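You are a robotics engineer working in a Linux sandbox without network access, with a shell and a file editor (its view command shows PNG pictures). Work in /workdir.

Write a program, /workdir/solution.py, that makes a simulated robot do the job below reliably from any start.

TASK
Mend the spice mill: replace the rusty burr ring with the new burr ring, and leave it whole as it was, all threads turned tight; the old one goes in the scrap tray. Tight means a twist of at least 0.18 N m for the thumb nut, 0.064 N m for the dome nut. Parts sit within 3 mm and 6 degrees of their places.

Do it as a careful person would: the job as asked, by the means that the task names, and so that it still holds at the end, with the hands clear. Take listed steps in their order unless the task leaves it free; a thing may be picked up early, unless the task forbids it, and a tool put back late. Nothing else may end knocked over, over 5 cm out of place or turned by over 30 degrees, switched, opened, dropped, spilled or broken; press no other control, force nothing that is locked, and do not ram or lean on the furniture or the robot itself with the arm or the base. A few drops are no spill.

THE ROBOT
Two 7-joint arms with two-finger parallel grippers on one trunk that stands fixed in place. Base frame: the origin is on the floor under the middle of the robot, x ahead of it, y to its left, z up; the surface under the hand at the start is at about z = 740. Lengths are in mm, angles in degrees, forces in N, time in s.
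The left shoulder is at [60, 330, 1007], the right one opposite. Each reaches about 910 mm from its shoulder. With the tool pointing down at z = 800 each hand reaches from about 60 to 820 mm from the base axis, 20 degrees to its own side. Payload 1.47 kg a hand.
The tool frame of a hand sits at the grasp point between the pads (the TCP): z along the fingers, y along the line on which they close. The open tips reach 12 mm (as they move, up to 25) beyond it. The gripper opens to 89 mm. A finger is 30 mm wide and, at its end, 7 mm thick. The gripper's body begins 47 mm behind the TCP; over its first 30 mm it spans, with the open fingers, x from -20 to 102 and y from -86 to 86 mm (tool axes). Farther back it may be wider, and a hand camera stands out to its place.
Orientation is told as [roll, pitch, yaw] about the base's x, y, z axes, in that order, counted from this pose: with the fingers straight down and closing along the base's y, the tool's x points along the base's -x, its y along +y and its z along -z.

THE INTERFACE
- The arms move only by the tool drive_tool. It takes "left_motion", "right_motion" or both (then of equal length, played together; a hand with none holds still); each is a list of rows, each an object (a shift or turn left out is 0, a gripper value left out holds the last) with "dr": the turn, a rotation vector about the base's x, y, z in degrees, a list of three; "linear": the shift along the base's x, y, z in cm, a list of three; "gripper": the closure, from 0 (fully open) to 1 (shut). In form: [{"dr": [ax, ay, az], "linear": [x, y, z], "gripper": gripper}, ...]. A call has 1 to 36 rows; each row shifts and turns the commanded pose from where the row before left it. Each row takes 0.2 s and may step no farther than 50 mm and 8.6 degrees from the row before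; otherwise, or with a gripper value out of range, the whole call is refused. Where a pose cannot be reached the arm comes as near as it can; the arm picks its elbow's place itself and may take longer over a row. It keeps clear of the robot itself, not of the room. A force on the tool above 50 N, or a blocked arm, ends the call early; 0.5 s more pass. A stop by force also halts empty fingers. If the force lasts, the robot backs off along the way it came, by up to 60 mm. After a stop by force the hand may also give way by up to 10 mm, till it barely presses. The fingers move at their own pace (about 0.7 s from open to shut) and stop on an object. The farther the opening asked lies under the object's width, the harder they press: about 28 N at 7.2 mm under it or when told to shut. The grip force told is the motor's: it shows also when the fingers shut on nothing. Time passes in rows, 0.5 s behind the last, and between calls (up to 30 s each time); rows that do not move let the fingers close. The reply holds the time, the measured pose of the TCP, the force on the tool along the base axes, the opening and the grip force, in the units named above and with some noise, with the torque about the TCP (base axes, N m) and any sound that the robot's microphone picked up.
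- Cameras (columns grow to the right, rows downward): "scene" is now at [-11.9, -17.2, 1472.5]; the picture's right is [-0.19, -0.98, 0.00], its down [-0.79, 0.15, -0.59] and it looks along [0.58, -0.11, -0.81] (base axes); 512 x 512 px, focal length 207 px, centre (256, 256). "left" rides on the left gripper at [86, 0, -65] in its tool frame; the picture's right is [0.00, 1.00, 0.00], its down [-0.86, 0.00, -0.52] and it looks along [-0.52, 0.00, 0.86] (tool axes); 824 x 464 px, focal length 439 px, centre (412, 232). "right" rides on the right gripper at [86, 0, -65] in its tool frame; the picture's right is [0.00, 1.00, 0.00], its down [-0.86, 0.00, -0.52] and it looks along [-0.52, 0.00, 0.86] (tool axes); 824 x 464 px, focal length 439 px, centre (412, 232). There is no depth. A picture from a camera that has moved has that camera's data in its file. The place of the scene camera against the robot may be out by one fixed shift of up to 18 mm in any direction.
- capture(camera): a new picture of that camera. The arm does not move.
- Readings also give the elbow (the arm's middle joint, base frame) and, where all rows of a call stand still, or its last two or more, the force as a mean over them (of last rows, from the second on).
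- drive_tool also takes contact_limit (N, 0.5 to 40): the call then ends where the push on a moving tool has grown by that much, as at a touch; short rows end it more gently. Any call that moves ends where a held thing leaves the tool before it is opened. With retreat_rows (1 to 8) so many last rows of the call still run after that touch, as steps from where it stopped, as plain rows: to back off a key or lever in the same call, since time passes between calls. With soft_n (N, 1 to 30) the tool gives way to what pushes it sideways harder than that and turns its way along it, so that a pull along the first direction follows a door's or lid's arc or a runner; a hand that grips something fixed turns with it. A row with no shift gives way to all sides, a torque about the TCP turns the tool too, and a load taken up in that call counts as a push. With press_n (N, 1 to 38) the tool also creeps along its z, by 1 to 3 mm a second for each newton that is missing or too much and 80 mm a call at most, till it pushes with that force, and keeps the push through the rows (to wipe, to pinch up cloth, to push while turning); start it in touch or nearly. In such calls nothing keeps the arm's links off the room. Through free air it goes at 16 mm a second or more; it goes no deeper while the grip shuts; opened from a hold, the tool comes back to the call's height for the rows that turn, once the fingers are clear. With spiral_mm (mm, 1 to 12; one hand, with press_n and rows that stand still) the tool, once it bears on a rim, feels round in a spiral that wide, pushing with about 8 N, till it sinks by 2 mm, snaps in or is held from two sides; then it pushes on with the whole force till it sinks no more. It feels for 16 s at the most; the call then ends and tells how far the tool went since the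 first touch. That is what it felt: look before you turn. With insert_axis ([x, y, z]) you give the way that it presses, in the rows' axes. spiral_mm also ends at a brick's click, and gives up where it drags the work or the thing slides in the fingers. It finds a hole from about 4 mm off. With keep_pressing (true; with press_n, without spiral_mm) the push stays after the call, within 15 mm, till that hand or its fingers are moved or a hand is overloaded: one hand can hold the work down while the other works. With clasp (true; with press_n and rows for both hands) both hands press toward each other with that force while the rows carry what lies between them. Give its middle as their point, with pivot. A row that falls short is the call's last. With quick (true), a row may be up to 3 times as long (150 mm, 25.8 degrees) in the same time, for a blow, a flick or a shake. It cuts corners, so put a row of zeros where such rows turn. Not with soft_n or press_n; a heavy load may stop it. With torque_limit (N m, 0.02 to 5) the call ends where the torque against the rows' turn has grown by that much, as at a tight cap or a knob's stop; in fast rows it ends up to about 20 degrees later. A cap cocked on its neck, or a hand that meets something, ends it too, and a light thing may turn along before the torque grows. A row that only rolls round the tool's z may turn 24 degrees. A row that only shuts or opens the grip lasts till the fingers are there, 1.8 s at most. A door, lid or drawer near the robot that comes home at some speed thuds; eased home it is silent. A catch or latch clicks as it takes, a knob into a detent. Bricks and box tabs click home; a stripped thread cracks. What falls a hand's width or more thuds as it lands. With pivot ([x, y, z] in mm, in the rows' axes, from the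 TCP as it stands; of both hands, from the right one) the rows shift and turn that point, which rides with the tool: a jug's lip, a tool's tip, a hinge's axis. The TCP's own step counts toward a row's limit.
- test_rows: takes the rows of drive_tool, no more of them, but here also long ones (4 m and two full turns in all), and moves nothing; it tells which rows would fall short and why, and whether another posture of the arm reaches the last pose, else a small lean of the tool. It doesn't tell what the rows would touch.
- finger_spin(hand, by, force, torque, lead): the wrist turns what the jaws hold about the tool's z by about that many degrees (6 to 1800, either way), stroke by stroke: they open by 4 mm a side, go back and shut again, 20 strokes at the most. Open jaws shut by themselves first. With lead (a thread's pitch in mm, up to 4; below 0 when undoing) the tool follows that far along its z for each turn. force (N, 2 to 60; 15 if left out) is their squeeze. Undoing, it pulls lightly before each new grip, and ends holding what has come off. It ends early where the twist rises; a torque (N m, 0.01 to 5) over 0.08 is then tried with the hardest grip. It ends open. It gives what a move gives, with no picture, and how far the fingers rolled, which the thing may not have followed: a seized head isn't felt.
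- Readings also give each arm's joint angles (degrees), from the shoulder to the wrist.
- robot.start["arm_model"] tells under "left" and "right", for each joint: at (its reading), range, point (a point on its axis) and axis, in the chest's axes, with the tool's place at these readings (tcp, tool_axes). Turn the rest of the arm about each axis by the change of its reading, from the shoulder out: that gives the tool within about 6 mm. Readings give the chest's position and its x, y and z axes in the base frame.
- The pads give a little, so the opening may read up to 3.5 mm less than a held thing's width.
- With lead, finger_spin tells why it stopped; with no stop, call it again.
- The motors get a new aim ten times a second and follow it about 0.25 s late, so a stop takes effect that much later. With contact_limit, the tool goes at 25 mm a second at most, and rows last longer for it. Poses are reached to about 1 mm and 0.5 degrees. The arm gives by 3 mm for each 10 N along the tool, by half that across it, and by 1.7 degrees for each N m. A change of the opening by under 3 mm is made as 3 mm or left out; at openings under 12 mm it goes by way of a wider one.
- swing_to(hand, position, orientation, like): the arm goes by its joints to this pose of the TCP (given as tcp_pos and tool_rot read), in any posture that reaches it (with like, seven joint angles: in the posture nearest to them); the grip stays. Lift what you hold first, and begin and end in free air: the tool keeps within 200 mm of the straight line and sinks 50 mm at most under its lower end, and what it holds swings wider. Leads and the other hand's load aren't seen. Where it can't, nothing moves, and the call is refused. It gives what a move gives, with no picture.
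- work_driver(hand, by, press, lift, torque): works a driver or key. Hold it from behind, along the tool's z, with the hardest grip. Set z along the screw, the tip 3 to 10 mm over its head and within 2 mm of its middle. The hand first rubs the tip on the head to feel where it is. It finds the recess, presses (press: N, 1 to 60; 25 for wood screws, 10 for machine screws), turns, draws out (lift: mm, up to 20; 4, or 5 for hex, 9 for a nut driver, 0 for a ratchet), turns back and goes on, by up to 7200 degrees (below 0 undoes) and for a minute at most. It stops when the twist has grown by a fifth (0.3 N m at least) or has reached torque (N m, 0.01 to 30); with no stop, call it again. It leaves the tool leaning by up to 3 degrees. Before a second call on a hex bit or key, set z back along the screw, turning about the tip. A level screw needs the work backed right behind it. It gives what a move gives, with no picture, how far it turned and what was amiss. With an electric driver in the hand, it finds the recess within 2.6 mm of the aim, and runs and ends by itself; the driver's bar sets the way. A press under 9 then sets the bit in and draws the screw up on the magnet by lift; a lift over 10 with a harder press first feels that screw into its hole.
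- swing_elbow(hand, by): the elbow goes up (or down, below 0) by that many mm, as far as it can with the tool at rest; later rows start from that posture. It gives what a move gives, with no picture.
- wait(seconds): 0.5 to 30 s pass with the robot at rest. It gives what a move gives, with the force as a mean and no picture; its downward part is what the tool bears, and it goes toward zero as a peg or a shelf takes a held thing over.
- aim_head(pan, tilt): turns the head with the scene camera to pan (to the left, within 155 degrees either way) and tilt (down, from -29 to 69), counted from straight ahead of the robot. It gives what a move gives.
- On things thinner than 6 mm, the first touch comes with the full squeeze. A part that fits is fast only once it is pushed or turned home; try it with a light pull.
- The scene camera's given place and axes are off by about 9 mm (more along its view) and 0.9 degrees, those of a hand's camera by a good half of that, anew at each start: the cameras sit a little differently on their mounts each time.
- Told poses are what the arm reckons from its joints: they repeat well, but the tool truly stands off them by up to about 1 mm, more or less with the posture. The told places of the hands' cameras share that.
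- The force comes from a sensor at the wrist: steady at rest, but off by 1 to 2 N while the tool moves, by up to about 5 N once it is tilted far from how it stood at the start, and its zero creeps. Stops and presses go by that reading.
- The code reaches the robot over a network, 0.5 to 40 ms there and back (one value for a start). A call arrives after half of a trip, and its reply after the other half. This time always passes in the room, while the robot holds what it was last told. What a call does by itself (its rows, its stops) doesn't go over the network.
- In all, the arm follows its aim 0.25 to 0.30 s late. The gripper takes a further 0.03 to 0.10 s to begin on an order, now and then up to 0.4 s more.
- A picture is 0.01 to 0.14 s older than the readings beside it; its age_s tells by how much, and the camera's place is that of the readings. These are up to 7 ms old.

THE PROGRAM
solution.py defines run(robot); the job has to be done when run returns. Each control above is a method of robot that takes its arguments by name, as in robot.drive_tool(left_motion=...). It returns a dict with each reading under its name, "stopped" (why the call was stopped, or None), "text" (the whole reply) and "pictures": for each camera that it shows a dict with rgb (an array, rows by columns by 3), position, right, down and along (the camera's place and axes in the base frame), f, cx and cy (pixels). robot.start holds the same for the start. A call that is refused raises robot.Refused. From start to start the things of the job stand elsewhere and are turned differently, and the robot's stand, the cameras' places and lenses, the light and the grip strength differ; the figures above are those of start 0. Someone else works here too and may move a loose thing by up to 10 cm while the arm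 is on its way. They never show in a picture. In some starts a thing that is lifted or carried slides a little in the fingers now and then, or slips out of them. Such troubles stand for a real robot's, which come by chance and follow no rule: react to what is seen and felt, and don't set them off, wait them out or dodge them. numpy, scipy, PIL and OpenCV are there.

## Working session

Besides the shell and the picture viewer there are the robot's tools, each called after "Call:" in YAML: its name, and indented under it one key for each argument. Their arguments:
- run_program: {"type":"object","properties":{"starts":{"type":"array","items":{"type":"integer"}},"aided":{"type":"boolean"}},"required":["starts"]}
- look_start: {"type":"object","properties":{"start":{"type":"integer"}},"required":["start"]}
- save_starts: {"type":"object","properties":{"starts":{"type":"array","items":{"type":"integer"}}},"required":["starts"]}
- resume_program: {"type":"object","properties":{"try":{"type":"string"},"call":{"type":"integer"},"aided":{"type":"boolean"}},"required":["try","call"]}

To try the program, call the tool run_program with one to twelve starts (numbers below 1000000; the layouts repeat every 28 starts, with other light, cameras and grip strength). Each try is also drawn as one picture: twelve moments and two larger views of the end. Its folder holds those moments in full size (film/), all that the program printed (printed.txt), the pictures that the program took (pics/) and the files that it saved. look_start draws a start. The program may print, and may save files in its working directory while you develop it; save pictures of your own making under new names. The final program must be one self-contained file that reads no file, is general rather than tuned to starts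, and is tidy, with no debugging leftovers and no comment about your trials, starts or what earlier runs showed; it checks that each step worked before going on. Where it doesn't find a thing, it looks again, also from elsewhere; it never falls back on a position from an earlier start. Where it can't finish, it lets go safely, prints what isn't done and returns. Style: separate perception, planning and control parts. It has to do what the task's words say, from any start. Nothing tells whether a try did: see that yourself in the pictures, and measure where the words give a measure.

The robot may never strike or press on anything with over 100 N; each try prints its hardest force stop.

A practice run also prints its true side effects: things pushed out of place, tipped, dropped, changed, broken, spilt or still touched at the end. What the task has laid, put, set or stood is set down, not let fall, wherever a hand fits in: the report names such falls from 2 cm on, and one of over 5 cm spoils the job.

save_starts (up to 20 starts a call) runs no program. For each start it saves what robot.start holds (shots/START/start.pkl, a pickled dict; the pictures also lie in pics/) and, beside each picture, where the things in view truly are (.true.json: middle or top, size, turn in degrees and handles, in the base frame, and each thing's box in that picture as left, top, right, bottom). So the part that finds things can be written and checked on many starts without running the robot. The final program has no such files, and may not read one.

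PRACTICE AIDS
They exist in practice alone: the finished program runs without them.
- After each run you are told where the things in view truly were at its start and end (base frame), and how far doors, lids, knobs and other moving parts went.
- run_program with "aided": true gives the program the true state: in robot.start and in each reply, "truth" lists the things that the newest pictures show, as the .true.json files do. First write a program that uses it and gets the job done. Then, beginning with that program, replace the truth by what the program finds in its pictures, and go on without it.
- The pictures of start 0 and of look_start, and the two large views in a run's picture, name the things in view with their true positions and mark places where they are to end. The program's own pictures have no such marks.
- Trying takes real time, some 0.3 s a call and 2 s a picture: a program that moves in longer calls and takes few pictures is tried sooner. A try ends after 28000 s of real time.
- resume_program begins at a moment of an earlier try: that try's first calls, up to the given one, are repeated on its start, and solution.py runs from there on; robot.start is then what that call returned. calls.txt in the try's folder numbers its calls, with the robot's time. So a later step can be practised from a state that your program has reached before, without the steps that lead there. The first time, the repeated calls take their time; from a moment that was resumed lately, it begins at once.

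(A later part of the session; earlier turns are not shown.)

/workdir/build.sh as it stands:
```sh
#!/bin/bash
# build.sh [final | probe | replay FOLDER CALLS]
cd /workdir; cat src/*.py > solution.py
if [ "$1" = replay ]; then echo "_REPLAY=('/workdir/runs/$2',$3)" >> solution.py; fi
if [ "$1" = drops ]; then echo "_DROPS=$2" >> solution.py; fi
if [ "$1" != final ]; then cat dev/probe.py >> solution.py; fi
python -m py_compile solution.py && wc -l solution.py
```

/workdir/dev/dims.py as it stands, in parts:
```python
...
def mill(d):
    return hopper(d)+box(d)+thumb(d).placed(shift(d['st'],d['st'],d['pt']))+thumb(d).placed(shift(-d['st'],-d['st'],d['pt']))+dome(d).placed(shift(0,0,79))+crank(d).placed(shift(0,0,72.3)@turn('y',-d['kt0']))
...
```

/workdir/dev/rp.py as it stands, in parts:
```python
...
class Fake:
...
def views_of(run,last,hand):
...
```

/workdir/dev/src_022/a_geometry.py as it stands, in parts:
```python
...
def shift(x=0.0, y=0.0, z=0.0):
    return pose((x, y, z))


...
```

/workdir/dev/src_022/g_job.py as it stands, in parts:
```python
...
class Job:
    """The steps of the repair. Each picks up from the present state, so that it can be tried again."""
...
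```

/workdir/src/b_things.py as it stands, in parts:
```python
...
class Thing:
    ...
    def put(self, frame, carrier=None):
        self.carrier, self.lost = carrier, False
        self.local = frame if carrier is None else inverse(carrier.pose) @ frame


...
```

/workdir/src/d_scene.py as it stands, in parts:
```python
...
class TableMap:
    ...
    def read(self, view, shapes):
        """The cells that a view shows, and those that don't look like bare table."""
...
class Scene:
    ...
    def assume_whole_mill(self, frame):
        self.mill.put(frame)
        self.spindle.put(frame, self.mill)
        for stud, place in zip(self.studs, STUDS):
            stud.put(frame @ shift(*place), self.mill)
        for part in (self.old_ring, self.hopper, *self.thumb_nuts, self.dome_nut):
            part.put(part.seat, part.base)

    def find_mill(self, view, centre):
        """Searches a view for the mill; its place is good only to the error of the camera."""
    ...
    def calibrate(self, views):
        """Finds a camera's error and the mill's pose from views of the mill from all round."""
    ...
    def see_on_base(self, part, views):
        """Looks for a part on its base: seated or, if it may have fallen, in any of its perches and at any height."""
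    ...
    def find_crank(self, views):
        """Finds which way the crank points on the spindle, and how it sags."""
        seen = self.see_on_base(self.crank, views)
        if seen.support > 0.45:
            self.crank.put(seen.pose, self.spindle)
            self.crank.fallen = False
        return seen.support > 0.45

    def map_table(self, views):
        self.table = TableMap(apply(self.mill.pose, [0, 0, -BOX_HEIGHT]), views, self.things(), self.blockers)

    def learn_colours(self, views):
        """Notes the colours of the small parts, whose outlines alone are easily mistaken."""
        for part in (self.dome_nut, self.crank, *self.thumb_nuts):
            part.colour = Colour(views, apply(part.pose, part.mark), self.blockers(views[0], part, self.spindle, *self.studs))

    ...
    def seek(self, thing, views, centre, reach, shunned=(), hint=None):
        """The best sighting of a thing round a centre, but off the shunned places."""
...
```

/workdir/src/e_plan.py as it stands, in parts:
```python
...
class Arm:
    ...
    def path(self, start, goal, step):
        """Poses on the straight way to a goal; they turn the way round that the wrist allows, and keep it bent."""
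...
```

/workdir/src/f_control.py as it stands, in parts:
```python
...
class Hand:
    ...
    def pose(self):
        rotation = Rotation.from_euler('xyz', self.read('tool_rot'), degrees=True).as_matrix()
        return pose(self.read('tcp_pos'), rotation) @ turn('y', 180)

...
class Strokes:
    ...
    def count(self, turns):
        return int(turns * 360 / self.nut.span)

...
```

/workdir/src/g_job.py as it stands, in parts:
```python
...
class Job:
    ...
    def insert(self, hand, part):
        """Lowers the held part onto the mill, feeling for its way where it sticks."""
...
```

```bash
cd /workdir; cat dev/rp.py; cat dev/probe.py; ls runs; ls runs/022* | head -30; ls dev/cache | head
```

```text
# replays recorded replies offline: job=replay(run) stops after the survey
import sys,pickle,cv2,glob,time,numpy as np
sys.path.insert(0,'/workdir/dev')
from rec import calls
G={}
exec(''.join(open(f).read() for f in sorted(glob.glob('/workdir/src/*.py'))),G); globals().update(G)
np.set_printoptions(suppress=True,precision=1,linewidth=220)
class End(BaseException): pass
class Fake:
    class Refused(Exception): pass
    def __init__(s,run): s.it=calls(run); s.start=s.un(next(s.it)[3]); s.n=0; s.pics=[]
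    def un(s,r):
        r=dict(r); r['pictures']={k:{**p,'rgb':cv2.imdecode(p['rgb'],1)} for k,p in (r.get('pictures') or {}).items()}; return r
    def __getattr__(s,name):
        def f(**k):
            n,n0,k0,r=next(s.it); s.n=n
            if n0!=name: raise End('differs at %d'%n)
            if isinstance(r,str): raise s.Refused(r)
            return s.un(r)
        return f
def views_of(run,last,hand):
    out=[]; st={}
    for n,name,k,r in calls(run):
        if n>last: break
        if isinstance(r,str): continue
        if name=='capture' and k['camera']==hand.side:
            p=r['pictures'][hand.side]; p={**p,'rgb':cv2.imdecode(p['rgb'],1)}
            v=View(p,hand.camera,np.array(st[hand.side+'_tcp_pos']),st[hand.side+'_finger_gap']); v.rgb=p['rgb']; v.n=n; v.truth=r.get('truth') or []; out.append(v)
        else: st.update(r)
    return out
def surveyed(run):
    """The scene after the survey, from the recorded pictures."""
    last=0
    for l in open('/workdir/runs/%s/log.txt'%run):
        if l.startswith('== take_off'): break
        if l.startswith('   '): last=int(l.split()[0])
    fk=Fake(run); job=Job(fk); sc=job.scene; h=job.hands[0]; V=views_of(run,last,h)
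    L=open('/workdir/runs/%s/log.txt'%run).read().split('== take_off')[0]
    k=L[:L.rindex('== calibrate')].count('capture left')-1; V=V[k:]
    import os; cf='/workdir/dev/cache/%s.pkl'%run; os.makedirs('/workdir/dev/cache',exist_ok=True)
    sc.assume_whole_mill(shift(600,0,822))
    if os.path.exists(cf):
        h.camera.error,m,c,t,r=pickle.load(open(cf,'rb')); h.camera.calibrated=True; sc.mill.put(m); sc.crank.put(c,sc.spindle); sc.tray.put(t); sc.new_ring.put(r)
    else:
        assert sc.find_mill(V[0],[600,V[0].tool[1,3]]); sc.map_table([])
        assert sc.calibrate(V[1:6]); sc.find_crank(V[1:6]); sc.map_table(V); c=sc.mill.pose[:3,3]
        for t in (sc.tray,sc.new_ring): assert sc.find(t,V,c,350)
        pickle.dump((h.camera.error,sc.mill.pose,sc.crank.pose,sc.tray.pose,sc.new_ring.pose),open(cf,'wb'))
    sc.map_table(V); job.V=V
    for x in job.hands: x.rig.readings.update({x.side+'_tcp_pos':x.arm.home[:3,3],x.side+'_tool_rot':Rotation.from_matrix((x.arm.home@turn('y',180))[:3,:3]).as_euler('xyz',degrees=True)}); x.aim=x.pose
    return job
def mont(ims,c):
    while len(ims)%c: ims.append(np.zeros_like(ims[0]))
    cv2.imwrite('/workdir/dev/v.png',np.vstack([np.hstack(ims[i:i+c]) for i in range(0,len(ims),c)]))


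# ---------------- development probe (not part of the final program)
import pickle as _pk, time as _tm, os as _os, traceback as _tb, builtins as _bi, sys as _sys
np.set_printoptions(suppress=True,precision=1,linewidth=220)
_REPLAY=globals().get('_REPLAY')      # (folder, calls)
_DROPS=globals().get('_DROPS')
class _Stop(BaseException): pass
class _Proxy:
    def __init__(s,robot,log):
        s._r=robot; s.n=0; s.log=log; s.rec=open('rec.pkl','wb'); s.Refused=robot.Refused; s.src=None; s.truth=[]; s.t=0
        s.start=robot.start
        if _REPLAY:
            s.src=open(_REPLAY[0]+'/rec.pkl','rb'); s.start=s._unpack(_pk.load(s.src)[2])
        s._save('start',{},s.start)
    def _unpack(s,r):
        if isinstance(r,dict) and r.get('pictures'):
            r=dict(r); r['pictures']={k:{**p,'rgb':cv2.imdecode(p['rgb'],1)} for k,p in r['pictures'].items()}
        return r
    def _save(s,name,k,r):
        if isinstance(r,dict):
            r=dict(r)
            r['pictures']={c:{**p,'rgb':cv2.imencode('.png',np.asarray(p['rgb']))[1]} for c,p in (r.get('pictures') or {}).items()}
        _pk.dump((name,k,r),s.rec); s.rec.flush()
    def __getattr__(s,name):
        def f(**k):
            if s.src and s.n<_REPLAY[1]:
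                try: n0,k0,r=_pk.load(s.src)
                except EOFError: raise _Stop('end of record')
                if n0!=name or [len(v) for v in k0.values() if isinstance(v,list)]!=[len(v) for v in k.values() if isinstance(v,list)]: raise _Stop('replay differs at call %d: %s / %s'%(s.n+1,n0,name))
                r=s._unpack(r)
            else:
                try: r=getattr(s._r,name)(**k)
                except s.Refused as e: r=str(e)
            s.n+=1; s._save(name,k,r)
            if s.n>(1700 if _DROPS else 1300) or s.t>(5500 if _DROPS else 3800): raise _Stop('cap')
            if isinstance(r,str): s.log('   %d %s REFUSED %s'%(s.n,name,r)); raise s.Refused(r)
            s.t=r.get('time',s.t)
            if r.get('truth'): s.truth=r['truth']
            if name=='capture': s.log('   %d capture %s'%(s.n,k['camera'])); return r
            h=k.get('hand') or ('left' if 'left_motion' in k else 'right')
            ex=[l for l in r['text'].split('\n') if l and not l.startswith(('left_','right_','chest','head','time','left joints','right joints','stops so far'))]
            opt={a:b for a,b in k.items() if a in('contact_limit','torque_limit','press_n','spiral_mm')}
            s.log('   %d %s %s n%d %s t%.0f p%s r%s F%s Tz%.2f g%.1f j3=%.0f %s'%(s.n,name[:5],h[0],len(k.get(h+'_motion',[])),opt or '',s.t,r[h+'_tcp_pos'],r[h+'_tool_rot'],r[h+'_contact_force'],r[h+'_torque'][2],r[h+'_finger_gap'],r[h+'_joint angles'][2],' '.join(ex)[:170]))
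            return r
        return f
def _show(x):
    if isinstance(x,Sighting): return 'seen(%s yaw %.1f tilt %.1f sup %.2f/%d)'%(x.pose[:3,3],yaw_of(x.pose),tilt_of(x.pose),x.support,x.points) if x.pose is not None else 'seen(None)'
    if isinstance(x,Choice): return 'choice(%.1f %s %s)'%(x.cost,x.hand.side,_show(x.tool))
    if isinstance(x,np.ndarray) and x.shape==(4,4): return '%s yaw %.0f tilt %.0f'%(x[:3,3],yaw_of(x),min(tilt_of(x),180-tilt_of(x)))
    if isinstance(x,Thing): return x.name
    if isinstance(x,Hand): return x.side
    if isinstance(x,(bool,int,str,np.bool_)): return str(x)
    if isinstance(x,float): return '%.2f'%x
    return '.'
def run(robot):
    f=open('log.txt','w')
    def log(*a): _bi.print(*a,file=f,flush=True)
    px=_Proxy(robot,log); G=globals()
    def both(*a): log('PRINT',*a); _bi.print('[%d]'%px.n,*a)
    G['print']=both
    def wrapf(owner,name,enter):
        fn=owner[name] if isinstance(owner,dict) else getattr(owner,name)
        def w(*a,**k):
            if enter:
                log('==',name,*[_show(x) for x in a[1:]]); return fn(*a,**k)
            t=_tm.time(); r=fn(*a,**k); things=[x for x in a if isinstance(x,Thing)]; tr=''
            if things and things[0].local is not None:
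                c=apply(things[0].pose,things[0].shape.middle); key={'spice mill':'mill box'}.get(things[0].name,things[0].name)
                ts=[q for q in px.truth if key in q['name'] and 'centre' in q]
                if ts: q=min(ts,key=lambda q:np.linalg.norm(q['centre']-c)); tr='ERR %s truth yaw %s tilt %s'%(c-q['centre'],q['yaw'],q['tilt'])
            log('  *',name,*[_show(x) for x in things],'->',_show(r),tr,'%.1fs'%(_tm.time()-t)); return r
        if isinstance(owner,dict): owner[name]=w
        else: setattr(owner,name,w)
    for n in ('fit_among','calibrate','cheapest'):
        if n!='cheapest': wrapf(G,n,False)
    for n,v in list(vars(Job).items()):
        if callable(v) and not isinstance(v,staticmethod) and n not in('__init__','taking_off','putting_on','run','attempt','free_hands','seat_pose','employ','travel'): wrapf(Job,n,True)
    for n in ('seek','find','refit','refit_held','refit_spindle','see_on_seat','find_crank'): wrapf(Scene,n,False)
    for n in ('grip_to_turn_over',): wrapf(Planner,n,False)
    if _DROPS:
        rng=np.random.default_rng(int(np.asarray(px.start['pictures']['left']['rgb']).sum())); plain=Hand.drive; dropped=collections.Counter()
        def drive(self,rows,**o):
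            part=self.load
            if part and len(rows)>=3 and 'press_n' not in o and not part.fallen and not dropped[id(part)]:
                hit=np.flatnonzero(rng.random(min(len(rows),34))<_DROPS*(0.5 if part.name=='hopper' else 1))
                if len(hit):
                    k=int(hit[0]); dropped[id(part)]+=1; g=self.gap
                    rows=[dict(r) for r in rows[:k+2]]; rows[k].update(grip_row(g+8))
                    plain(self,rows+[STILL],**o); both('TEST DROP',part.name,part.centre)
                    return plain(self,[grip_row(max(g-9,0))])
            return plain(self,rows,**o)
        Hand.drive=drive
    job=G['_JOB']=Job(px)
    try: job.run()
    except _Stop as e: both('STOP',e)
    except Exception: both(_tb.format_exc()[-900:])
    both('t=%.0f'%px.t)
003_start0
004_start0
005_start0
006_start0
007_start0
008_start0
009_start0
010_start0
011_start0
012_start0
013_start0
014_start1
014_start16
014_start17
014_start22
014_start26
014_start4
015_start12
016_start10
016_start12
016_start13
016_start23
016_start24
016_start38
016_start41
016_start51
017_start0
017_start24
018_start3
019_start13
020_start112
020_start114
020_start115
020_start116
020_start117
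020_start123
020_start127
020_start128
020_start13
020_start131
020_start134
020_start138
021_start196
021_start199
021_start200
021_start201
021_start203
021_start205
021_start207
021_start210
021_start212
021_start215
021_start218
021_start221
022_start226
022_start228
022_start230
022_start232
022_start233
022_start238
022_start239
022_start242
022_start243
022_start244
runs/022_start226:
calls.txt
film
film.png
log.txt
pics
printed.txt
rec.pkl
solution.py

runs/022_start228:
calls.txt
film
film.png
log.txt
pics
printed.txt
rec.pkl
solution.py

runs/022_start230:
calls.txt
film
film.png
log.txt
pics
printed.txt
rec.pkl
solution.py

020_start112.pkl
020_start114.pkl
020_start127.pkl
021_start196.pkl
021_start201.pkl
021_start203.pkl
021_start205.pkl
021_start210.pkl
021_start218.pkl
022_start226.pkl
```

```bash
cd /workdir; cat > dev/t21.py <<'E'
import sys,time,glob,os
sys.path.insert(0,'/workdir/dev')
from rp import *
import rp
runs=sorted(os.path.basename(p) for p in glob.glob('/workdir/runs/02[012]_*'))
k,N=map(int,sys.argv[1].split('/'))
for run in runs[k::N]:
    try:
        last=0
        for l in open('/workdir/runs/%s/log.txt'%run):
            if l.startswith('== take_off'): break
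            if l.startswith('   '): last=int(l.split()[0])
        fk=Fake(run); job=Job(fk); sc=job.scene; h=job.hands[0]; V=views_of(run,last,h)
        L=open('/workdir/runs/%s/log.txt'%run).read().split('== take_off')[0]
        kk=L[:L.rindex('== calibrate')].count('capture left')-1; V=V[kk:]
        sc.assume_whole_mill(shift(600,0,822)); t=time.time()
        a=sc.find_mill(V[0],[600,V[0].tool[1,3]]); sc.map_table([]); t1=time.time()
        b=sc.calibrate(V[1:6]); t2=time.time(); s=sc.see_on_base(sc.crank,V[1:6]); c=sc.find_crank(V[1:6]); sc.learn_colours(V[1:6]); sc.map_table(V); cen=sc.mill.pose[:3,3]
        out=[]
        truth={}
        for v in V:
            for q in v.truth:
                if 'centre' in q: truth[q['name']]=q
        for th,key in ((sc.tray,'tray'),(sc.new_ring,'new'),(sc.crank,'crank')):
            t3=time.time()
            if th is not sc.crank:
                se=sc.seek(th,V,cen,350); th.put(se.pose)
            else: se=s
            q=[q for n,q in truth.items() if key in n]
            out.append('%s %.2f %s %.0fs'%(key,se.support,(th.centre-q[0]['centre']) if q else None,time.time()-t3))
        print(run,a,b,c,'%.0f %.0fs'%(t1-t,t2-t1),'|',' | '.join(out),flush=True)
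    except Exception as e:
        import traceback; print(run,'EXC',traceback.format_exc()[-400:])
E
cd dev; (OMP_NUM_THREADS=1 python t21.py 0/2 > /tmp/a0 2>&1 &); OMP_NUM_THREADS=1 timeout 560 python t21.py 1/2 > /tmp/a1 2>&1; sleep 15; cat /tmp/a0 /tmp/a1
```

```text
020_start112 True True True 2 1s | tray 0.69 [-0.8  0.7 -0.6] 9s | new 0.77 [-0.4 -0.7 -0.1] 8s | crank 0.83 [0.9 0.3 0.5] 0s
020_start115 True True True 3 1s | tray 0.55 [ 0.5 -1.4 -0.8] 9s | new 0.56 [-0.7  0.3 -0.3] 8s | crank 0.64 [ 0.6 -0.6 -0. ] 0s
020_start117 True True True 2 1s | tray 0.67 [-1.  -0.3 -0.7] 9s | new 0.70 [ 0.   0.2 -0.2] 8s | crank 0.73 [0.2 0.1 0.3] 0s
020_start127 True True True 3 1s | tray 0.75 [ 0.6 -0.1  0.2] 9s | new 0.69 [1.2 1.5 0.7] 9s | crank 0.71 [1.1 0.3 0.8] 0s
020_start13 True True True 3 1s | tray 0.65 [-0.1 -0.5 -0.7] 9s | new 0.69 [ 0.8 -0.4 -0.2] 8s | crank 0.77 [0.8 0.3 0.3] 0s
020_start134 True True True 3 1s | tray 0.64 [-0.4  0.2 -0.8] 9s | new 0.66 [ 0.7  0.4 -0.3] 8s | crank 0.73 [0.7 0.7 0.5] 0s
021_start196 True True True 3 1s | tray 0.52 [-1.1 -0.9 -1.1] 9s | new 0.54 [-0.3  1.2 -0.6] 8s | crank 0.68 [0.3 0.7 0.2] 0s
021_start200 True True True 3 1s | tray 0.65 [-0.6  0.5 -0.7] 9s | new 0.63 [-0.6 -2.3 -0.2] 9s | crank 0.73 [ 0.1 -0.   0.3] 0s
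021_start203 True True True 3 1s | tray 0.60 [ 0.6 -0.5 -1. ] 10s | new 0.62 [ 0.9  1.1 -0.5] 9s | crank 0.65 [ 0.6 -0.2 -0.1] 0s
021_start207 True True True 3 1s | tray 0.67 [-0.2 -0.1 -0.2] 9s | new 0.76 [-0.8 -0.5  0.3] 9s | crank 0.77 [0.3 0.1 1.1] 0s
021_start212 True True True 3 1s | tray 0.66 [-0.7 -0.2 -0.2] 10s | new 0.53 [ 0.3 -0.2  0.3] 9s | crank 0.63 [0.5 0.5 0.9] 0s
021_start218 True True True 3 1s | tray 0.61 [-1.  -0.7 -0.9] 10s | new 0.64 [ 0.4  0.3 -0.4] 9s | crank 0.70 [0.5 0.2 0.3] 0s
022_start226 True True True 3 1s | tray 0.69 [ 0.4 -0.7 -0.4] 9s | new 0.76 [0.5 0.7 0.1] 9s | crank 0.79 [0.7 0.3 0.7] 0s
022_start230 True True True 3 1s | tray 0.61 [-0.3 -1.4 -1.4] 9s | new 0.63 [-0.5 -0.4 -0.9] 8s | crank 0.71 [ 0.3 -0.  -0.3] 0s
022_start233 True True True 2 1s | tray 0.70 [ 0.2 -0.3 -0.7] 9s | new 0.73 [-0.1 -0.8 -0.2] 8s | crank 0.78 [0.6 0.  0.3] 0s
022_start239 True True True 3 1s | tray 0.63 [-0.7  1.5 -0.3] 9s | new 0.62 [ 0.3 -0.3  0.2] 9s | crank 0.71 [0.  0.8 0.7] 0s
022_start243 True True True 3 1s | tray 0.62 [-0.3  0.   0.3] 10s | new 0.59 [0.2 0.  0.8] 9s | crank 0.69 [ 0.6 -0.1  1.1] 0s
020_start114 True True True 3 1s | tray 0.64 [-0.5  0.  -0.9] 8s | new 0.67 [-0.5 -0.4 -0.4] 8s | crank 0.74 [ 0.3  0.2 -0. ] 0s
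020_start116 True True True 3 1s | tray 0.66 [-0.9  0.9 -0.8] 9s | new 0.73 [-0.4  0.  -0.3] 8s | crank 0.77 [0.7 0.7 0.3] 0s
020_start123 True True True 3 1s | tray 0.62 [-0.  -0.8 -1.9] 9s | new 0.81 [-1.6 -0.4 -1.4] 8s | crank 0.82 [ 0.3 -0.2 -0.6] 0s
020_start128 True True True 3 1s | tray 0.74 [ 0.9  1.6 -1.2] 9s | new 0.72 [ 0.9  1.6 -0.7] 8s | crank 0.80 [ 1.5  1.9 -0.2] 0s
020_start131 True True True 3 1s | tray 0.57 [ 0.5 -1.2 -2.1] 9s | new 0.49 [-0.1 -2.4 -1.6] 8s | crank 0.69 [ 0.5 -0.8 -1.2] 0s
020_start138 True True True 3 1s | tray 0.57 [ 0.3  0.3 -0.8] 10s | new 0.63 [-0.1  0.5 -0.3] 8s | crank 0.68 [0.4 0.4 0.6] 0s
021_start199 True True True 3 1s | tray 0.63 [-0.3 -0.1 -1.6] 9s | new 0.73 [-1.6  0.3 -1.1] 8s | crank 0.75 [ 0.  -0.1 -0.3] 0s
021_start201 True True True 3 1s | tray 0.52 [ 0.1 -1.8 -0.7] 9s | new 0.73 [ 0.1  0.  -0.2] 9s | crank 0.75 [ 0.5 -0.1  0.3] 0s
021_start205 True True True 3 1s | tray 0.58 [ 1.4 -0.7 -1.1] 10s | new 0.73 [ 1.5  1.3 -0.6] 8s | crank 0.80 [ 1.3  1.1 -0.1] 0s
021_start210 True True True 3 1s | tray 0.71 [ 0.3  0.4 -1. ] 10s | new 0.77 [ 0.  -0.2 -0.5] 8s | crank 0.83 [0.7 0.6 0. ] 0s
021_start215 True True True 3 1s | tray 0.65 [ 0.3  0.3 -0.2] 9s | new 0.68 [0.  0.6 0.3] 9s | crank 0.76 [0.6 0.4 0.7] 0s
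021_start221 True True True 3 1s | tray 0.69 [-0.6 -0.3 -0. ] 9s | new 0.74 [-0.5  0.4  0.5] 9s | crank 0.79 [0.7 0.6 1.1] 0s
022_start228 True True True 3 1s | tray 0.69 [-0.2  0.5 -1. ] 10s | new 0.78 [-0.6 -0.3 -0.5] 9s | crank 0.80 [ 0.4  0.2 -0.1] 0s
022_start232 True True True 3 1s | tray 0.68 [ 0.5  1.1 -1.5] 11s | new 0.63 [ 1.1  0.  -1. ] 8s | crank 0.72 [ 0.9  0.4 -0.6] 0s
022_start238 True True True 2 1s | tray 0.68 [1.3 0.4 0. ] 9s | new 0.69 [ 1.3 -0.5  0.5] 8s | crank 0.77 [0.9 0.2 0.8] 0s
022_start242 True True True 3 1s | tray 0.62 [-1.2  0.3 -0.8] 10s | new 0.58 [-0.8  0.2 -0.3] 9s | crank 0.62 [0.4 0.3 0.6] 0s
022_start244 True True True 3 1s | tray 0.67 [-0.8  0.2 -0.7] 10s | new 0.72 [-0.3 -0.2 -0.2] 9s | crank 0.78 [0.5 0.5 0.5] 0s
```

```bash
cd /workdir; ./build.sh probe
```

```text
2466 solution.py
```

Call:
run_program:
  starts: [283,284,296,306,294,282,286,287,288,289,298,305]
  aided: true

```text
start 283: the program ran to its end; ended at 1723 s after 844 calls; force stops 0; side effects: none; picture: runs/023_start283/film.png
truly, at the start (base frame, mm): spice drawer middle [605.0, 45.0, 771.0], turned -180.0 degrees; burr spindle middle [605.0, 20.0, 861.0], turned -180.0 degrees; new burr ring middle [738.0, 69.0, 753.0], turned 30.0 degrees; hopper middle [605.0, 20.0, 858.0], turned -180.0 degrees; crank handle middle [563.0, 20.0, 912.0], turned -180.0 degrees; thumb nut middle [657.0, 72.0, 833.0], turned -180.0 degrees; thumb nut middle [553.0, -32.0, 833.0], turned -180.0 degrees; dome nut middle [605.0, 20.0, 911.0], turned -180.0 degrees; rusty burr ring middle [605.0, 20.0, 823.0], turned 180.0 degrees; scrap tray top [414.0, 8.0, 744.0], turned -167.0 degrees; scrap tray middle [414.0, 8.0, 753.0], turned -167.0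 degrees; mill leaflet middle [625.0, -259.0, 873.0], turned -180.0 degrees; spice mill box middle [605.0, 20.0, 790.0], turned -180.0 degrees
truly, at the end (base frame, mm): burr spindle middle [603.0, 20.0, 861.0], turned 171.0 degrees; new burr ring middle [603.0, 21.0, 823.0], turned 0.0 degrees; hopper middle [603.0, 20.0, 858.0], turned -180.0 degrees; crank handle middle [561.0, 20.0, 913.0], turned 180.0 degrees; thumb nut middle [655.0, 73.0, 833.0], turned 91.0 degrees; thumb nut middle [552.0, -31.0, 833.0], turned 60.0 degrees; dome nut middle [602.0, 20.0, 911.0], turned 48.0 degrees; rusty burr ring middle [414.0, 8.0, 757.0], turned 163.0 degrees; scrap tray top [414.0, 8.0, 744.0], turned -167.0 degrees; mill leaflet middle [625.0, -259.0, 873.0], turned -180.0 degrees
[109] Trying to take off the crank: the right hand did not get where it was sent.
[391] Trying to put on the new burr ring: the new burr ring did not go onto its seat.
[422] Trying to put on the thumb nut: found no way to take up the thumb nut.
[550] The thumb nut is tight at 0.32 N m after 6.1 turns.
[563] Trying to put on the thumb nut: the thumb nut slipped out of the fingers.
[755] The thumb nut is tight at 0.29 N m after 6.1 turns.
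[834] The dome nut is tight at 0.25 N m after 6.1 turns.
[844] The mill is mended, and the rusty ring is in the scrap tray.
[844] t=1723

start 284: the program ran to its end; ended at 1499 s after 745 calls; force stops 0; side effects: none; picture: runs/023_start284/film.png
truly, at the start (base frame, mm): spice drawer middle [655.0, -5.0, 771.0], turned -180.0 degrees; burr spindle middle [655.0, -30.0, 861.0], turned -180.0 degrees; new burr ring middle [812.0, -72.0, 753.0], turned 75.0 degrees; hopper middle [655.0, -30.0, 858.0], turned -180.0 degrees; crank handle middle [613.0, -30.0, 912.0], turned -180.0 degrees; thumb nut middle [707.0, 22.0, 833.0], turned -180.0 degrees; thumb nut middle [603.0, -82.0, 833.0], turned -180.0 degrees; dome nut middle [655.0, -30.0, 911.0], turned -180.0 degrees; rusty burr ring middle [655.0, -30.0, 823.0], turned -180.0 degrees; scrap tray top [461.0, -88.0, 744.0], turned 176.0 degrees; scrap tray middle [461.0, -88.0, 753.0], turned 176.0 degrees
truly, at the end (base frame, mm): spice drawer middle [654.0, -5.0, 771.0], turned 180.0 degrees; burr spindle middle [655.0, -30.0, 861.0], turned 170.0 degrees; new burr ring middle [655.0, -29.0, 823.0], turned 60.0 degrees; hopper middle [655.0, -30.0, 858.0], turned 180.0 degrees; crank handle middle [613.0, -29.0, 913.0], turned 179.0 degrees; thumb nut middle [707.0, 23.0, 833.0], turned -178.0 degrees; thumb nut middle [602.0, -81.0, 833.0], turned 80.0 degrees; dome nut middle [654.0, -30.0, 911.0], turned -79.0 degrees; rusty burr ring middle [462.0, -87.0, 757.0], turned 146.0 degrees; scrap tray top [461.0, -88.0, 744.0], turned 176.0 degrees
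[546] The thumb nut is tight at 0.29 N m after 6.2 turns.
[642] The thumb nut is tight at 0.29 N m after 6.2 turns.
[731] The dome nut is tight at 0.30 N m after 6.1 turns.
[745] The mill is mended, and the rusty ring is in the scrap tray.
[745] t=1499

start 296: the program ran to its end; ended at 1576 s after 802 calls; force stops 0; side effects: none; picture: runs/023_start296/film.png
truly, at the start (base frame, mm): spice drawer middle [705.0, 195.0, 771.0], turned -180.0 degrees; burr spindle middle [705.0, 170.0, 861.0], turned -180.0 degrees; new burr ring middle [860.0, 195.0, 753.0], turned -179.0 degrees; hopper middle [705.0, 170.0, 858.0], turned -180.0 degrees; crank handle middle [663.0, 170.0, 912.0], turned -180.0 degrees; thumb nut middle [757.0, 222.0, 833.0], turned -180.0 degrees; thumb nut middle [653.0, 118.0, 833.0], turned -180.0 degrees; dome nut middle [704.0, 170.0, 911.0], turned -180.0 degrees; rusty burr ring middle [705.0, 170.0, 823.0], turned -180.0 degrees; scrap tray top [516.0, 74.0, 744.0], turned -169.0 degrees; scrap tray middle [516.0, 74.0, 753.0], turned -169.0 degrees; mill leaflet middle [725.0, -108.0, 873.0], turned -180.0 degrees; spice mill box middle [705.0, 170.0, 790.0], turned -180.0 degrees
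truly, at the end (base frame, mm): burr spindle middle [704.0, 171.0, 861.0], turned 172.0 degrees; new burr ring middle [704.0, 171.0, 823.0], turned 121.0 degrees; hopper middle [704.0, 171.0, 858.0], turned -179.0 degrees; crank handle middle [662.0, 171.0, 913.0], turned 180.0 degrees; thumb nut middle [755.0, 224.0, 833.0], turned -135.0 degrees; thumb nut middle [652.0, 119.0, 833.0], turned 78.0 degrees; dome nut middle [703.0, 171.0, 911.0], turned 117.0 degrees; rusty burr ring middle [517.0, 74.0, 757.0], turned 161.0 degrees; scrap tray top [516.0, 74.0, 744.0], turned -169.0 degrees
[506] The thumb nut is tight at 0.30 N m after 6.2 turns.
[520] Trying to put on the thumb nut: the thumb nut slipped out of the fingers.
[713] The thumb nut is tight at 0.33 N m after 6.1 turns.
[791] The dome nut is tight at 0.31 N m after 6.1 turns.
[802] The mill is mended, and the rusty ring is in the scrap tray.
[802] t=1576

start 306: the program ran to its end; ended at 3281 s after 1298 calls; force stops 0; side effects: spice ring old was dropped, not set down; picture: runs/023_start306/film.png
truly, at the start (base frame, mm): spice drawer middle [655.0, 95.0, 771.0], turned -180.0 degrees; burr spindle middle [655.0, 70.0, 861.0], turned -180.0 degrees; new burr ring middle [649.0, -55.0, 753.0], turned 75.0 degrees; hopper middle [655.0, 70.0, 858.0], turned -180.0 degrees; crank handle middle [613.0, 70.0, 912.0], turned -180.0 degrees; thumb nut middle [707.0, 122.0, 833.0], turned -180.0 degrees; thumb nut middle [603.0, 18.0, 833.0], turned -180.0 degrees; dome nut middle [655.0, 70.0, 911.0], turned -180.0 degrees; rusty burr ring middle [655.0, 70.0, 823.0], turned -180.0 degrees; scrap tray top [476.0, 10.0, 744.0], turned 150.0 degrees; scrap tray middle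 [476.0, 10.0, 753.0], turned 150.0 degrees
truly, at the end (base frame, mm): burr spindle middle [655.0, 70.0, 861.0], turned -177.0 degrees; new burr ring middle [656.0, -54.0, 753.0], turned 82.0 degrees; hopper middle [455.0, 166.0, 776.0], turned -180.0 degrees; crank handle middle [559.0, -66.0, 760.0], turned -180.0 degrees; thumb nut middle [550.0, 188.0, 747.0], turned -104.0 degrees; thumb nut middle [566.0, -34.0, 747.0], turned 96.0 degrees; dome nut middle [759.0, 197.0, 750.0], turned 110.0 degrees; rusty burr ring middle [455.0, 75.0, 765.0], turned 65.0 degrees; scrap tray top [466.0, -8.0, 744.0], turned 153.0 degrees
[321] Trying to take off the rusty burr ring: the tray was not where it had been seen.
[399] Trying to take off the rusty burr ring: the rusty burr ring slipped out of the fingers.
[672] Trying to take off the rusty burr ring: the scrap tray was not found.
[712] Trying to take off the rusty burr ring: the rusty burr ring slipped out of the fingers.
[832] Trying to take off the rusty burr ring: the rusty burr ring was not found.
[899] Trying to take off the rusty burr ring: the rusty burr ring was not found.
[1015] Trying to take off the rusty burr ring: the rusty burr ring was not found.
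[1093] Trying to take off the rusty burr ring: the rusty burr ring was not found.
[1211] Trying to take off the rusty burr ring: the rusty burr ring was not found.
[1294] Trying to take off the rusty burr ring: the rusty burr ring was not found.
[1298] Not done: take off the rusty burr ring; put on the new burr ring; put on the hopper; put on the thumb nut; put on the thumb nut; put on the crank; put on the dome nut; clear the hands
[1298] t=3280

start 294: the program ran to its end; ended at 1406 s after 684 calls; force stops 0; side effects: none; picture: runs/023_start294/film.png
truly, at the start (base frame, mm): spice drawer middle [605.0, 45.0, 771.0], turned -180.0 degrees; burr spindle middle [605.0, 20.0, 861.0], turned -180.0 degrees; new burr ring middle [763.0, 31.0, 753.0], turned -88.0 degrees; hopper middle [605.0, 20.0, 858.0], turned -180.0 degrees; crank handle middle [563.0, 20.0, 912.0], turned -180.0 degrees; thumb nut middle [657.0, 72.0, 833.0], turned -180.0 degrees; thumb nut middle [553.0, -32.0, 833.0], turned -180.0 degrees; dome nut middle [605.0, 20.0, 911.0], turned -180.0 degrees; rusty burr ring middle [605.0, 20.0, 823.0], turned -180.0 degrees; scrap tray top [423.0, -51.0, 744.0], turned 160.0 degrees; scrap tray middle [423.0, -51.0, 753.0], turned 160.0 degrees; spice mill box middle [605.0, 20.0, 790.0], turned -180.0 degrees; mill leaflet middle [625.0, -258.0, 873.0], turned -180.0 degrees
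truly, at the end (base frame, mm): burr spindle middle [604.0, 21.0, 861.0], turned 175.0 degrees; new burr ring middle [605.0, 21.0, 823.0], turned -120.0 degrees; hopper middle [604.0, 21.0, 858.0], turned 180.0 degrees; crank handle middle [562.0, 19.0, 912.0], turned -178.0 degrees; thumb nut middle [657.0, 73.0, 833.0], turned -35.0 degrees; thumb nut middle [553.0, -31.0, 833.0], turned 89.0 degrees; dome nut middle [603.0, 21.0, 911.0], turned -10.0 degrees; rusty burr ring middle [423.0, -51.0, 757.0], turned 130.0 degrees; scrap tray top [423.0, -51.0, 744.0], turned 160.0 degrees; mill leaflet middle [625.0, -258.0, 873.0], turned -180.0 degrees
[492] The thumb nut is tight at 0.38 N m after 6.1 turns.
[589] The thumb nut is tight at 0.35 N m after 6.1 turns.
[673] The dome nut is tight at 0.19 N m after 6.1 turns.
[684] The mill is mended, and the rusty ring is in the scrap tray.
[684] t=1406

start 282: the program ran to its end; ended at 1522 s after 750 calls; force stops 0; side effects: none; picture: runs/023_start282/film.png
truly, at the start (base frame, mm): spice drawer middle [555.0, 195.0, 771.0], turned -180.0 degrees; burr spindle middle [555.0, 170.0, 861.0], turned -180.0 degrees; new burr ring middle [581.0, 36.0, 753.0], turned 9.0 degrees; hopper middle [555.0, 170.0, 858.0], turned -180.0 degrees; crank handle middle [513.0, 170.0, 912.0], turned -180.0 degrees; thumb nut middle [607.0, 222.0, 833.0], turned -180.0 degrees; thumb nut middle [503.0, 118.0, 833.0], turned -180.0 degrees; dome nut middle [555.0, 170.0, 911.0], turned -180.0 degrees; rusty burr ring middle [555.0, 170.0, 823.0], turned 180.0 degrees; scrap tray top [375.0, 101.0, 744.0], turned -180.0 degrees; spice mill box middle [555.0, 170.0, 790.0], turned -180.0 degrees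; scrap tray middle [375.0, 101.0, 753.0], turned -180.0 degrees; mill leaflet middle [575.0, -109.0, 873.0], turned -180.0 degrees
truly, at the end (base frame, mm): burr spindle middle [554.0, 170.0, 861.0], turned 175.0 degrees; new burr ring middle [554.0, 171.0, 823.0], turned -120.0 degrees; hopper middle [554.0, 170.0, 858.0], turned 180.0 degrees; crank handle middle [512.0, 168.0, 913.0], turned -177.0 degrees; thumb nut middle [606.0, 223.0, 833.0], turned -119.0 degrees; thumb nut middle [501.0, 119.0, 833.0], turned 97.0 degrees; dome nut middle [553.0, 170.0, 911.0], turned 14.0 degrees; rusty burr ring middle [376.0, 101.0, 757.0], turned -30.0 degrees; scrap tray top [375.0, 101.0, 744.0], turned -180.0 degrees; folded yellow t-shirt middle [522.0, -547.0, 771.0], turned 1.0 degrees; folded yellow t-shirt middle [529.0, -536.0, 750.0], turned -1.0 degrees
[467] The thumb nut is tight at 0.30 N m after 6.1 turns.
[567] The thumb nut is tight at 0.32 N m after 6.1 turns.
[606] Trying to put on the dome nut: the dome nut was not where it had been seen.
[630] Trying to put on the dome nut: the crank has to be seated anew, as it sags while nothing holds it.
[740] The dome nut is tight at 0.30 N m after 6.1 turns.
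[750] The mill is mended, and the rusty ring is in the scrap tray.
[750] t=1522

start 286: the program ran to its end; ended at 1427 s after 729 calls; force stops 0; side effects: none; picture: runs/023_start286/film.png
truly, at the start (base frame, mm): spice drawer middle [605.0, 45.0, 771.0], turned -180.0 degrees; burr spindle middle [605.0, 20.0, 861.0], turned -180.0 degrees; new burr ring middle [821.0, 75.0, 753.0], turned 166.0 degrees; hopper middle [605.0, 20.0, 858.0], turned -180.0 degrees; crank handle middle [563.0, 20.0, 912.0], turned -180.0 degrees; thumb nut middle [657.0, 72.0, 833.0], turned -180.0 degrees; thumb nut middle [553.0, -32.0, 833.0], turned -180.0 degrees; dome nut middle [605.0, 20.0, 911.0], turned -180.0 degrees; rusty burr ring middle [605.0, 20.0, 823.0], turned -180.0 degrees; scrap tray top [417.0, -58.0, 744.0], turned -169.0 degrees; scrap tray middle [417.0, -58.0, 753.0], turned -169.0 degrees; mill leaflet middle [625.0, -258.0, 873.0], turned -180.0 degrees; spice mill box middle [605.0, 20.0, 790.0], turned -180.0 degrees
truly, at the end (base frame, mm): burr spindle middle [604.0, 21.0, 861.0], turned 173.0 degrees; new burr ring middle [605.0, 20.0, 823.0], turned 60.0 degrees; hopper middle [604.0, 21.0, 858.0], turned 180.0 degrees; crank handle middle [562.0, 20.0, 913.0], turned -179.0 degrees; thumb nut middle [657.0, 72.0, 833.0], turned -2.0 degrees; thumb nut middle [552.0, -31.0, 833.0], turned 93.0 degrees; dome nut middle [604.0, 21.0, 911.0], turned -44.0 degrees; rusty burr ring middle [417.0, -58.0, 757.0], turned 160.0 degrees; scrap tray top [417.0, -58.0, 744.0], turned -169.0 degrees; mill leaflet middle [625.0, -258.0, 873.0], turned -180.0 degrees
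[346] Trying to put on the new burr ring: the new burr ring slipped out of the fingers.
[403] Trying to put on the hopper: the hopper has slid in the fingers.
[531] The thumb nut is tight at 0.30 N m after 6.1 turns.
[633] The thumb nut is tight at 0.33 N m after 6.1 turns.
[719] The dome nut is tight at 0.26 N m after 6.1 turns.
[729] The mill is mended, and the rusty ring is in the scrap tray.
[729] t=1427

start 287: the program ran to its end; ended at 1402 s after 688 calls; force stops 0; side effects: none; picture: runs/023_start287/film.png
truly, at the start (base frame, mm): spice drawer middle [605.0, -5.0, 771.0], turned -180.0 degrees; burr spindle middle [605.0, -30.0, 861.0], turned -180.0 degrees; new burr ring middle [827.0, -69.0, 753.0], turned 149.0 degrees; hopper middle [605.0, -30.0, 858.0], turned -180.0 degrees; crank handle middle [563.0, -30.0, 912.0], turned -180.0 degrees; thumb nut middle [657.0, 22.0, 833.0], turned -180.0 degrees; thumb nut middle [553.0, -82.0, 833.0], turned -180.0 degrees; dome nut middle [605.0, -30.0, 911.0], turned -180.0 degrees; rusty burr ring middle [605.0, -30.0, 823.0], turned -180.0 degrees; scrap tray top [441.0, -71.0, 744.0], turned 176.0 degrees; mill leaflet middle [625.0, -308.0, 873.0], turned -180.0 degrees; scrap tray middle [441.0, -71.0, 753.0], turned 176.0 degrees; spice mill box middle [605.0, -30.0, 790.0], turned -180.0 degrees
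truly, at the end (base frame, mm): burr spindle middle [604.0, -29.0, 861.0], turned 176.0 degrees; new burr ring middle [605.0, -29.0, 823.0], turned -180.0 degrees; hopper middle [605.0, -29.0, 858.0], turned -180.0 degrees; crank handle middle [563.0, -31.0, 913.0], turned -177.0 degrees; thumb nut middle [656.0, 23.0, 833.0], turned 59.0 degrees; thumb nut middle [552.0, -81.0, 833.0], turned 87.0 degrees; dome nut middle [604.0, -29.0, 911.0], turned 46.0 degrees; rusty burr ring middle [441.0, -73.0, 757.0], turned -34.0 degrees; scrap tray top [441.0, -71.0, 744.0], turned 176.0 degrees; mill leaflet middle [625.0, -308.0, 873.0], turned -180.0 degrees
[496] The thumb nut is tight at 0.34 N m after 6.1 turns.
[593] The thumb nut is tight at 0.32 N m after 6.1 turns.
[673] The dome nut is tight at 0.29 N m after 6.1 turns.
[688] The mill is mended, and the rusty ring is in the scrap tray.
[688] t=1402

start 288: the program ran to its end; ended at 1371 s after 659 calls; force stops 0; side effects: none; picture: runs/023_start288/film.png
truly, at the start (base frame, mm): spice drawer middle [655.0, 195.0, 771.0], turned -180.0 degrees; burr spindle middle [655.0, 170.0, 861.0], turned -180.0 degrees; new burr ring middle [825.0, 81.0, 753.0], turned -12.0 degrees; hopper middle [655.0, 170.0, 858.0], turned -180.0 degrees; crank handle middle [613.0, 170.0, 912.0], turned -180.0 degrees; thumb nut middle [707.0, 222.0, 833.0], turned -180.0 degrees; thumb nut middle [603.0, 118.0, 833.0], turned -180.0 degrees; dome nut middle [654.0, 170.0, 911.0], turned -180.0 degrees; rusty burr ring middle [655.0, 170.0, 823.0], turned -180.0 degrees; scrap tray top [458.0, 128.0, 744.0], turned -176.0 degrees; scrap tray middle [458.0, 128.0, 753.0], turned -176.0 degrees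; spice mill box middle [655.0, 170.0, 790.0], turned -180.0 degrees
truly, at the end (base frame, mm): burr spindle middle [654.0, 171.0, 861.0], turned 175.0 degrees; new burr ring middle [655.0, 171.0, 823.0], turned -120.0 degrees; hopper middle [654.0, 172.0, 858.0], turned 180.0 degrees; crank handle middle [612.0, 169.0, 913.0], turned -177.0 degrees; thumb nut middle [707.0, 222.0, 833.0], turned 49.0 degrees; thumb nut middle [602.0, 119.0, 833.0], turned 156.0 degrees; dome nut middle [653.0, 171.0, 911.0], turned -29.0 degrees; rusty burr ring middle [458.0, 128.0, 757.0], turned 154.0 degrees; scrap tray top [458.0, 128.0, 744.0], turned -176.0 degrees
[472] The thumb nut is tight at 0.37 N m after 6.1 turns.
[572] The thumb nut is tight at 0.33 N m after 6.2 turns.
[649] The dome nut is tight at 0.34 N m after 6.1 turns.
[659] The mill is mended, and the rusty ring is in the scrap tray.
[659] t=1371

start 289: the program ran to its end; ended at 1320 s after 671 calls; force stops 0; side effects: none; picture: runs/023_start289/film.png
truly, at the start (base frame, mm): spice drawer middle [555.0, 45.0, 771.0], turned -180.0 degrees; burr spindle middle [555.0, 20.0, 861.0], turned -180.0 degrees; new burr ring middle [682.0, -81.0, 753.0], turned -16.0 degrees; hopper middle [555.0, 20.0, 858.0], turned -180.0 degrees; crank handle middle [513.0, 20.0, 912.0], turned -180.0 degrees; thumb nut middle [607.0, 72.0, 833.0], turned -180.0 degrees; thumb nut middle [503.0, -32.0, 833.0], turned -180.0 degrees; dome nut middle [555.0, 20.0, 911.0], turned -180.0 degrees; rusty burr ring middle [555.0, 20.0, 823.0], turned -180.0 degrees; scrap tray top [379.0, -20.0, 744.0], turned -153.0 degrees; mill leaflet middle [575.0, -258.0, 873.0], turned -180.0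 degrees; scrap tray middle [379.0, -20.0, 753.0], turned -153.0 degrees; spice mill box middle [555.0, 20.0, 790.0], turned -180.0 degrees
truly, at the end (base frame, mm): burr spindle middle [554.0, 21.0, 861.0], turned 172.0 degrees; new burr ring middle [554.0, 21.0, 823.0], turned 0.0 degrees; hopper middle [554.0, 21.0, 858.0], turned -180.0 degrees; crank handle middle [512.0, 21.0, 913.0], turned 180.0 degrees; thumb nut middle [606.0, 74.0, 833.0], turned 86.0 degrees; thumb nut middle [502.0, -31.0, 833.0], turned 93.0 degrees; dome nut middle [553.0, 21.0, 911.0], turned -169.0 degrees; rusty burr ring middle [380.0, -20.0, 757.0], turned 147.0 degrees; scrap tray top [379.0, -20.0, 744.0], turned -153.0 degrees; mill leaflet middle [575.0, -258.0, 873.0], turned -180.0 degrees
[482] The thumb nut is tight at 0.34 N m after 6.1 turns.
[586] The thumb nut is tight at 0.31 N m after 6.1 turns.
[661] The dome nut is tight at 0.21 N m after 6.1 turns.
[671] The mill is mended, and the rusty ring is in the scrap tray.
[671] t=1320

start 298: the program ran to its end; ended at 1377 s after 666 calls; force stops 0; side effects: none; picture: runs/023_start298/film.png
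truly, at the start (base frame, mm): spice drawer middle [655.0, 145.0, 771.0], turned -180.0 degrees; burr spindle middle [655.0, 120.0, 861.0], turned -180.0 degrees; new burr ring middle [508.0, 98.0, 753.0], turned 99.0 degrees; hopper middle [655.0, 120.0, 858.0], turned -180.0 degrees; crank handle middle [613.0, 120.0, 912.0], turned -180.0 degrees; thumb nut middle [707.0, 172.0, 833.0], turned -180.0 degrees; thumb nut middle [603.0, 68.0, 833.0], turned -180.0 degrees; dome nut middle [655.0, 120.0, 911.0], turned -180.0 degrees; rusty burr ring middle [655.0, 120.0, 823.0], turned 180.0 degrees; scrap tray top [475.0, 0.0, 744.0], turned -180.0 degrees; scrap tray middle [475.0, 0.0, 753.0], turned -180.0 degrees; mill leaflet middle [675.0, -159.0, 873.0], turned -180.0 degrees; spice mill box middle [655.0, 120.0, 790.0], turned -180.0 degrees
truly, at the end (base frame, mm): burr spindle middle [655.0, 121.0, 861.0], turned 174.0 degrees; new burr ring middle [655.0, 121.0, 823.0], turned 60.0 degrees; hopper middle [655.0, 121.0, 858.0], turned -180.0 degrees; crank handle middle [614.0, 119.0, 913.0], turned -177.0 degrees; thumb nut middle [706.0, 173.0, 833.0], turned -78.0 degrees; thumb nut middle [603.0, 68.0, 833.0], turned 108.0 degrees; dome nut middle [655.0, 121.0, 911.0], turned -72.0 degrees; rusty burr ring middle [475.0, 1.0, 757.0], turned 150.0 degrees; scrap tray top [475.0, 0.0, 744.0], turned 180.0 degrees
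[369] Trying to put on the hopper: the hopper did not go onto its seat.
[480] The thumb nut is tight at 0.34 N m after 6.3 turns.
[576] The thumb nut is tight at 0.32 N m after 6.1 turns.
[653] The dome nut is tight at 0.25 N m after 6.1 turns.
[666] The mill is mended, and the rusty ring is in the scrap tray.
[666] t=1377

start 305: the program ran to its end; ended at 1728 s after 772 calls; force stops 0; side effects: none; picture: runs/023_start305/film.png
truly, at the start (base frame, mm): spice drawer middle [555.0, 195.0, 771.0], turned -180.0 degrees; burr spindle middle [555.0, 170.0, 861.0], turned -180.0 degrees; new burr ring middle [710.0, 239.0, 753.0], turned -68.0 degrees; hopper middle [555.0, 170.0, 858.0], turned -180.0 degrees; crank handle middle [513.0, 170.0, 912.0], turned -180.0 degrees; thumb nut middle [607.0, 222.0, 833.0], turned -180.0 degrees; thumb nut middle [503.0, 118.0, 833.0], turned -180.0 degrees; dome nut middle [555.0, 170.0, 911.0], turned -180.0 degrees; rusty burr ring middle [555.0, 170.0, 823.0], turned 180.0 degrees; scrap tray top [376.0, 94.0, 744.0], turned -161.0 degrees; mill leaflet middle [575.0, -109.0, 873.0], turned -180.0 degrees; scrap tray middle [376.0, 94.0, 753.0], turned -161.0 degrees
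truly, at the end (base frame, mm): burr spindle middle [551.0, 171.0, 861.0], turned 171.0 degrees; new burr ring middle [552.0, 170.0, 823.0], turned -61.0 degrees; hopper middle [551.0, 172.0, 858.0], turned 155.0 degrees; crank handle middle [508.0, 171.0, 913.0], turned 180.0 degrees; thumb nut middle [605.0, 221.0, 833.0], turned 141.0 degrees; thumb nut middle [499.0, 119.0, 833.0], turned 70.0 degrees; dome nut middle [550.0, 171.0, 911.0], turned -64.0 degrees; rusty burr ring middle [376.0, 94.0, 757.0], turned 169.0 degrees; scrap tray top [376.0, 94.0, 744.0], turned -161.0 degrees; folded yellow t-shirt middle [522.0, -547.0, 771.0], turned 1.0 degrees; folded yellow t-shirt middle [529.0, -536.0, 750.0], turned -1.0 degrees
[374] Trying to put on the hopper: the hopper did not go onto its seat.
[385] Trying to put on the hopper: the hopper did not go onto its seat.
[395] Trying to put on the hopper: the hopper did not go onto its seat.
[406] Trying to put on the hopper: the hopper did not go onto its seat.
[535] The thumb nut is tight at 0.29 N m after 6.7 turns.
[680] The thumb nut is tight at 0.22 N m after 6.5 turns.
[761] The dome nut is tight at 0.37 N m after 6.1 turns.
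[772] The mill is mended, and the rusty ring is in the scrap tray.
[772] t=1728
```

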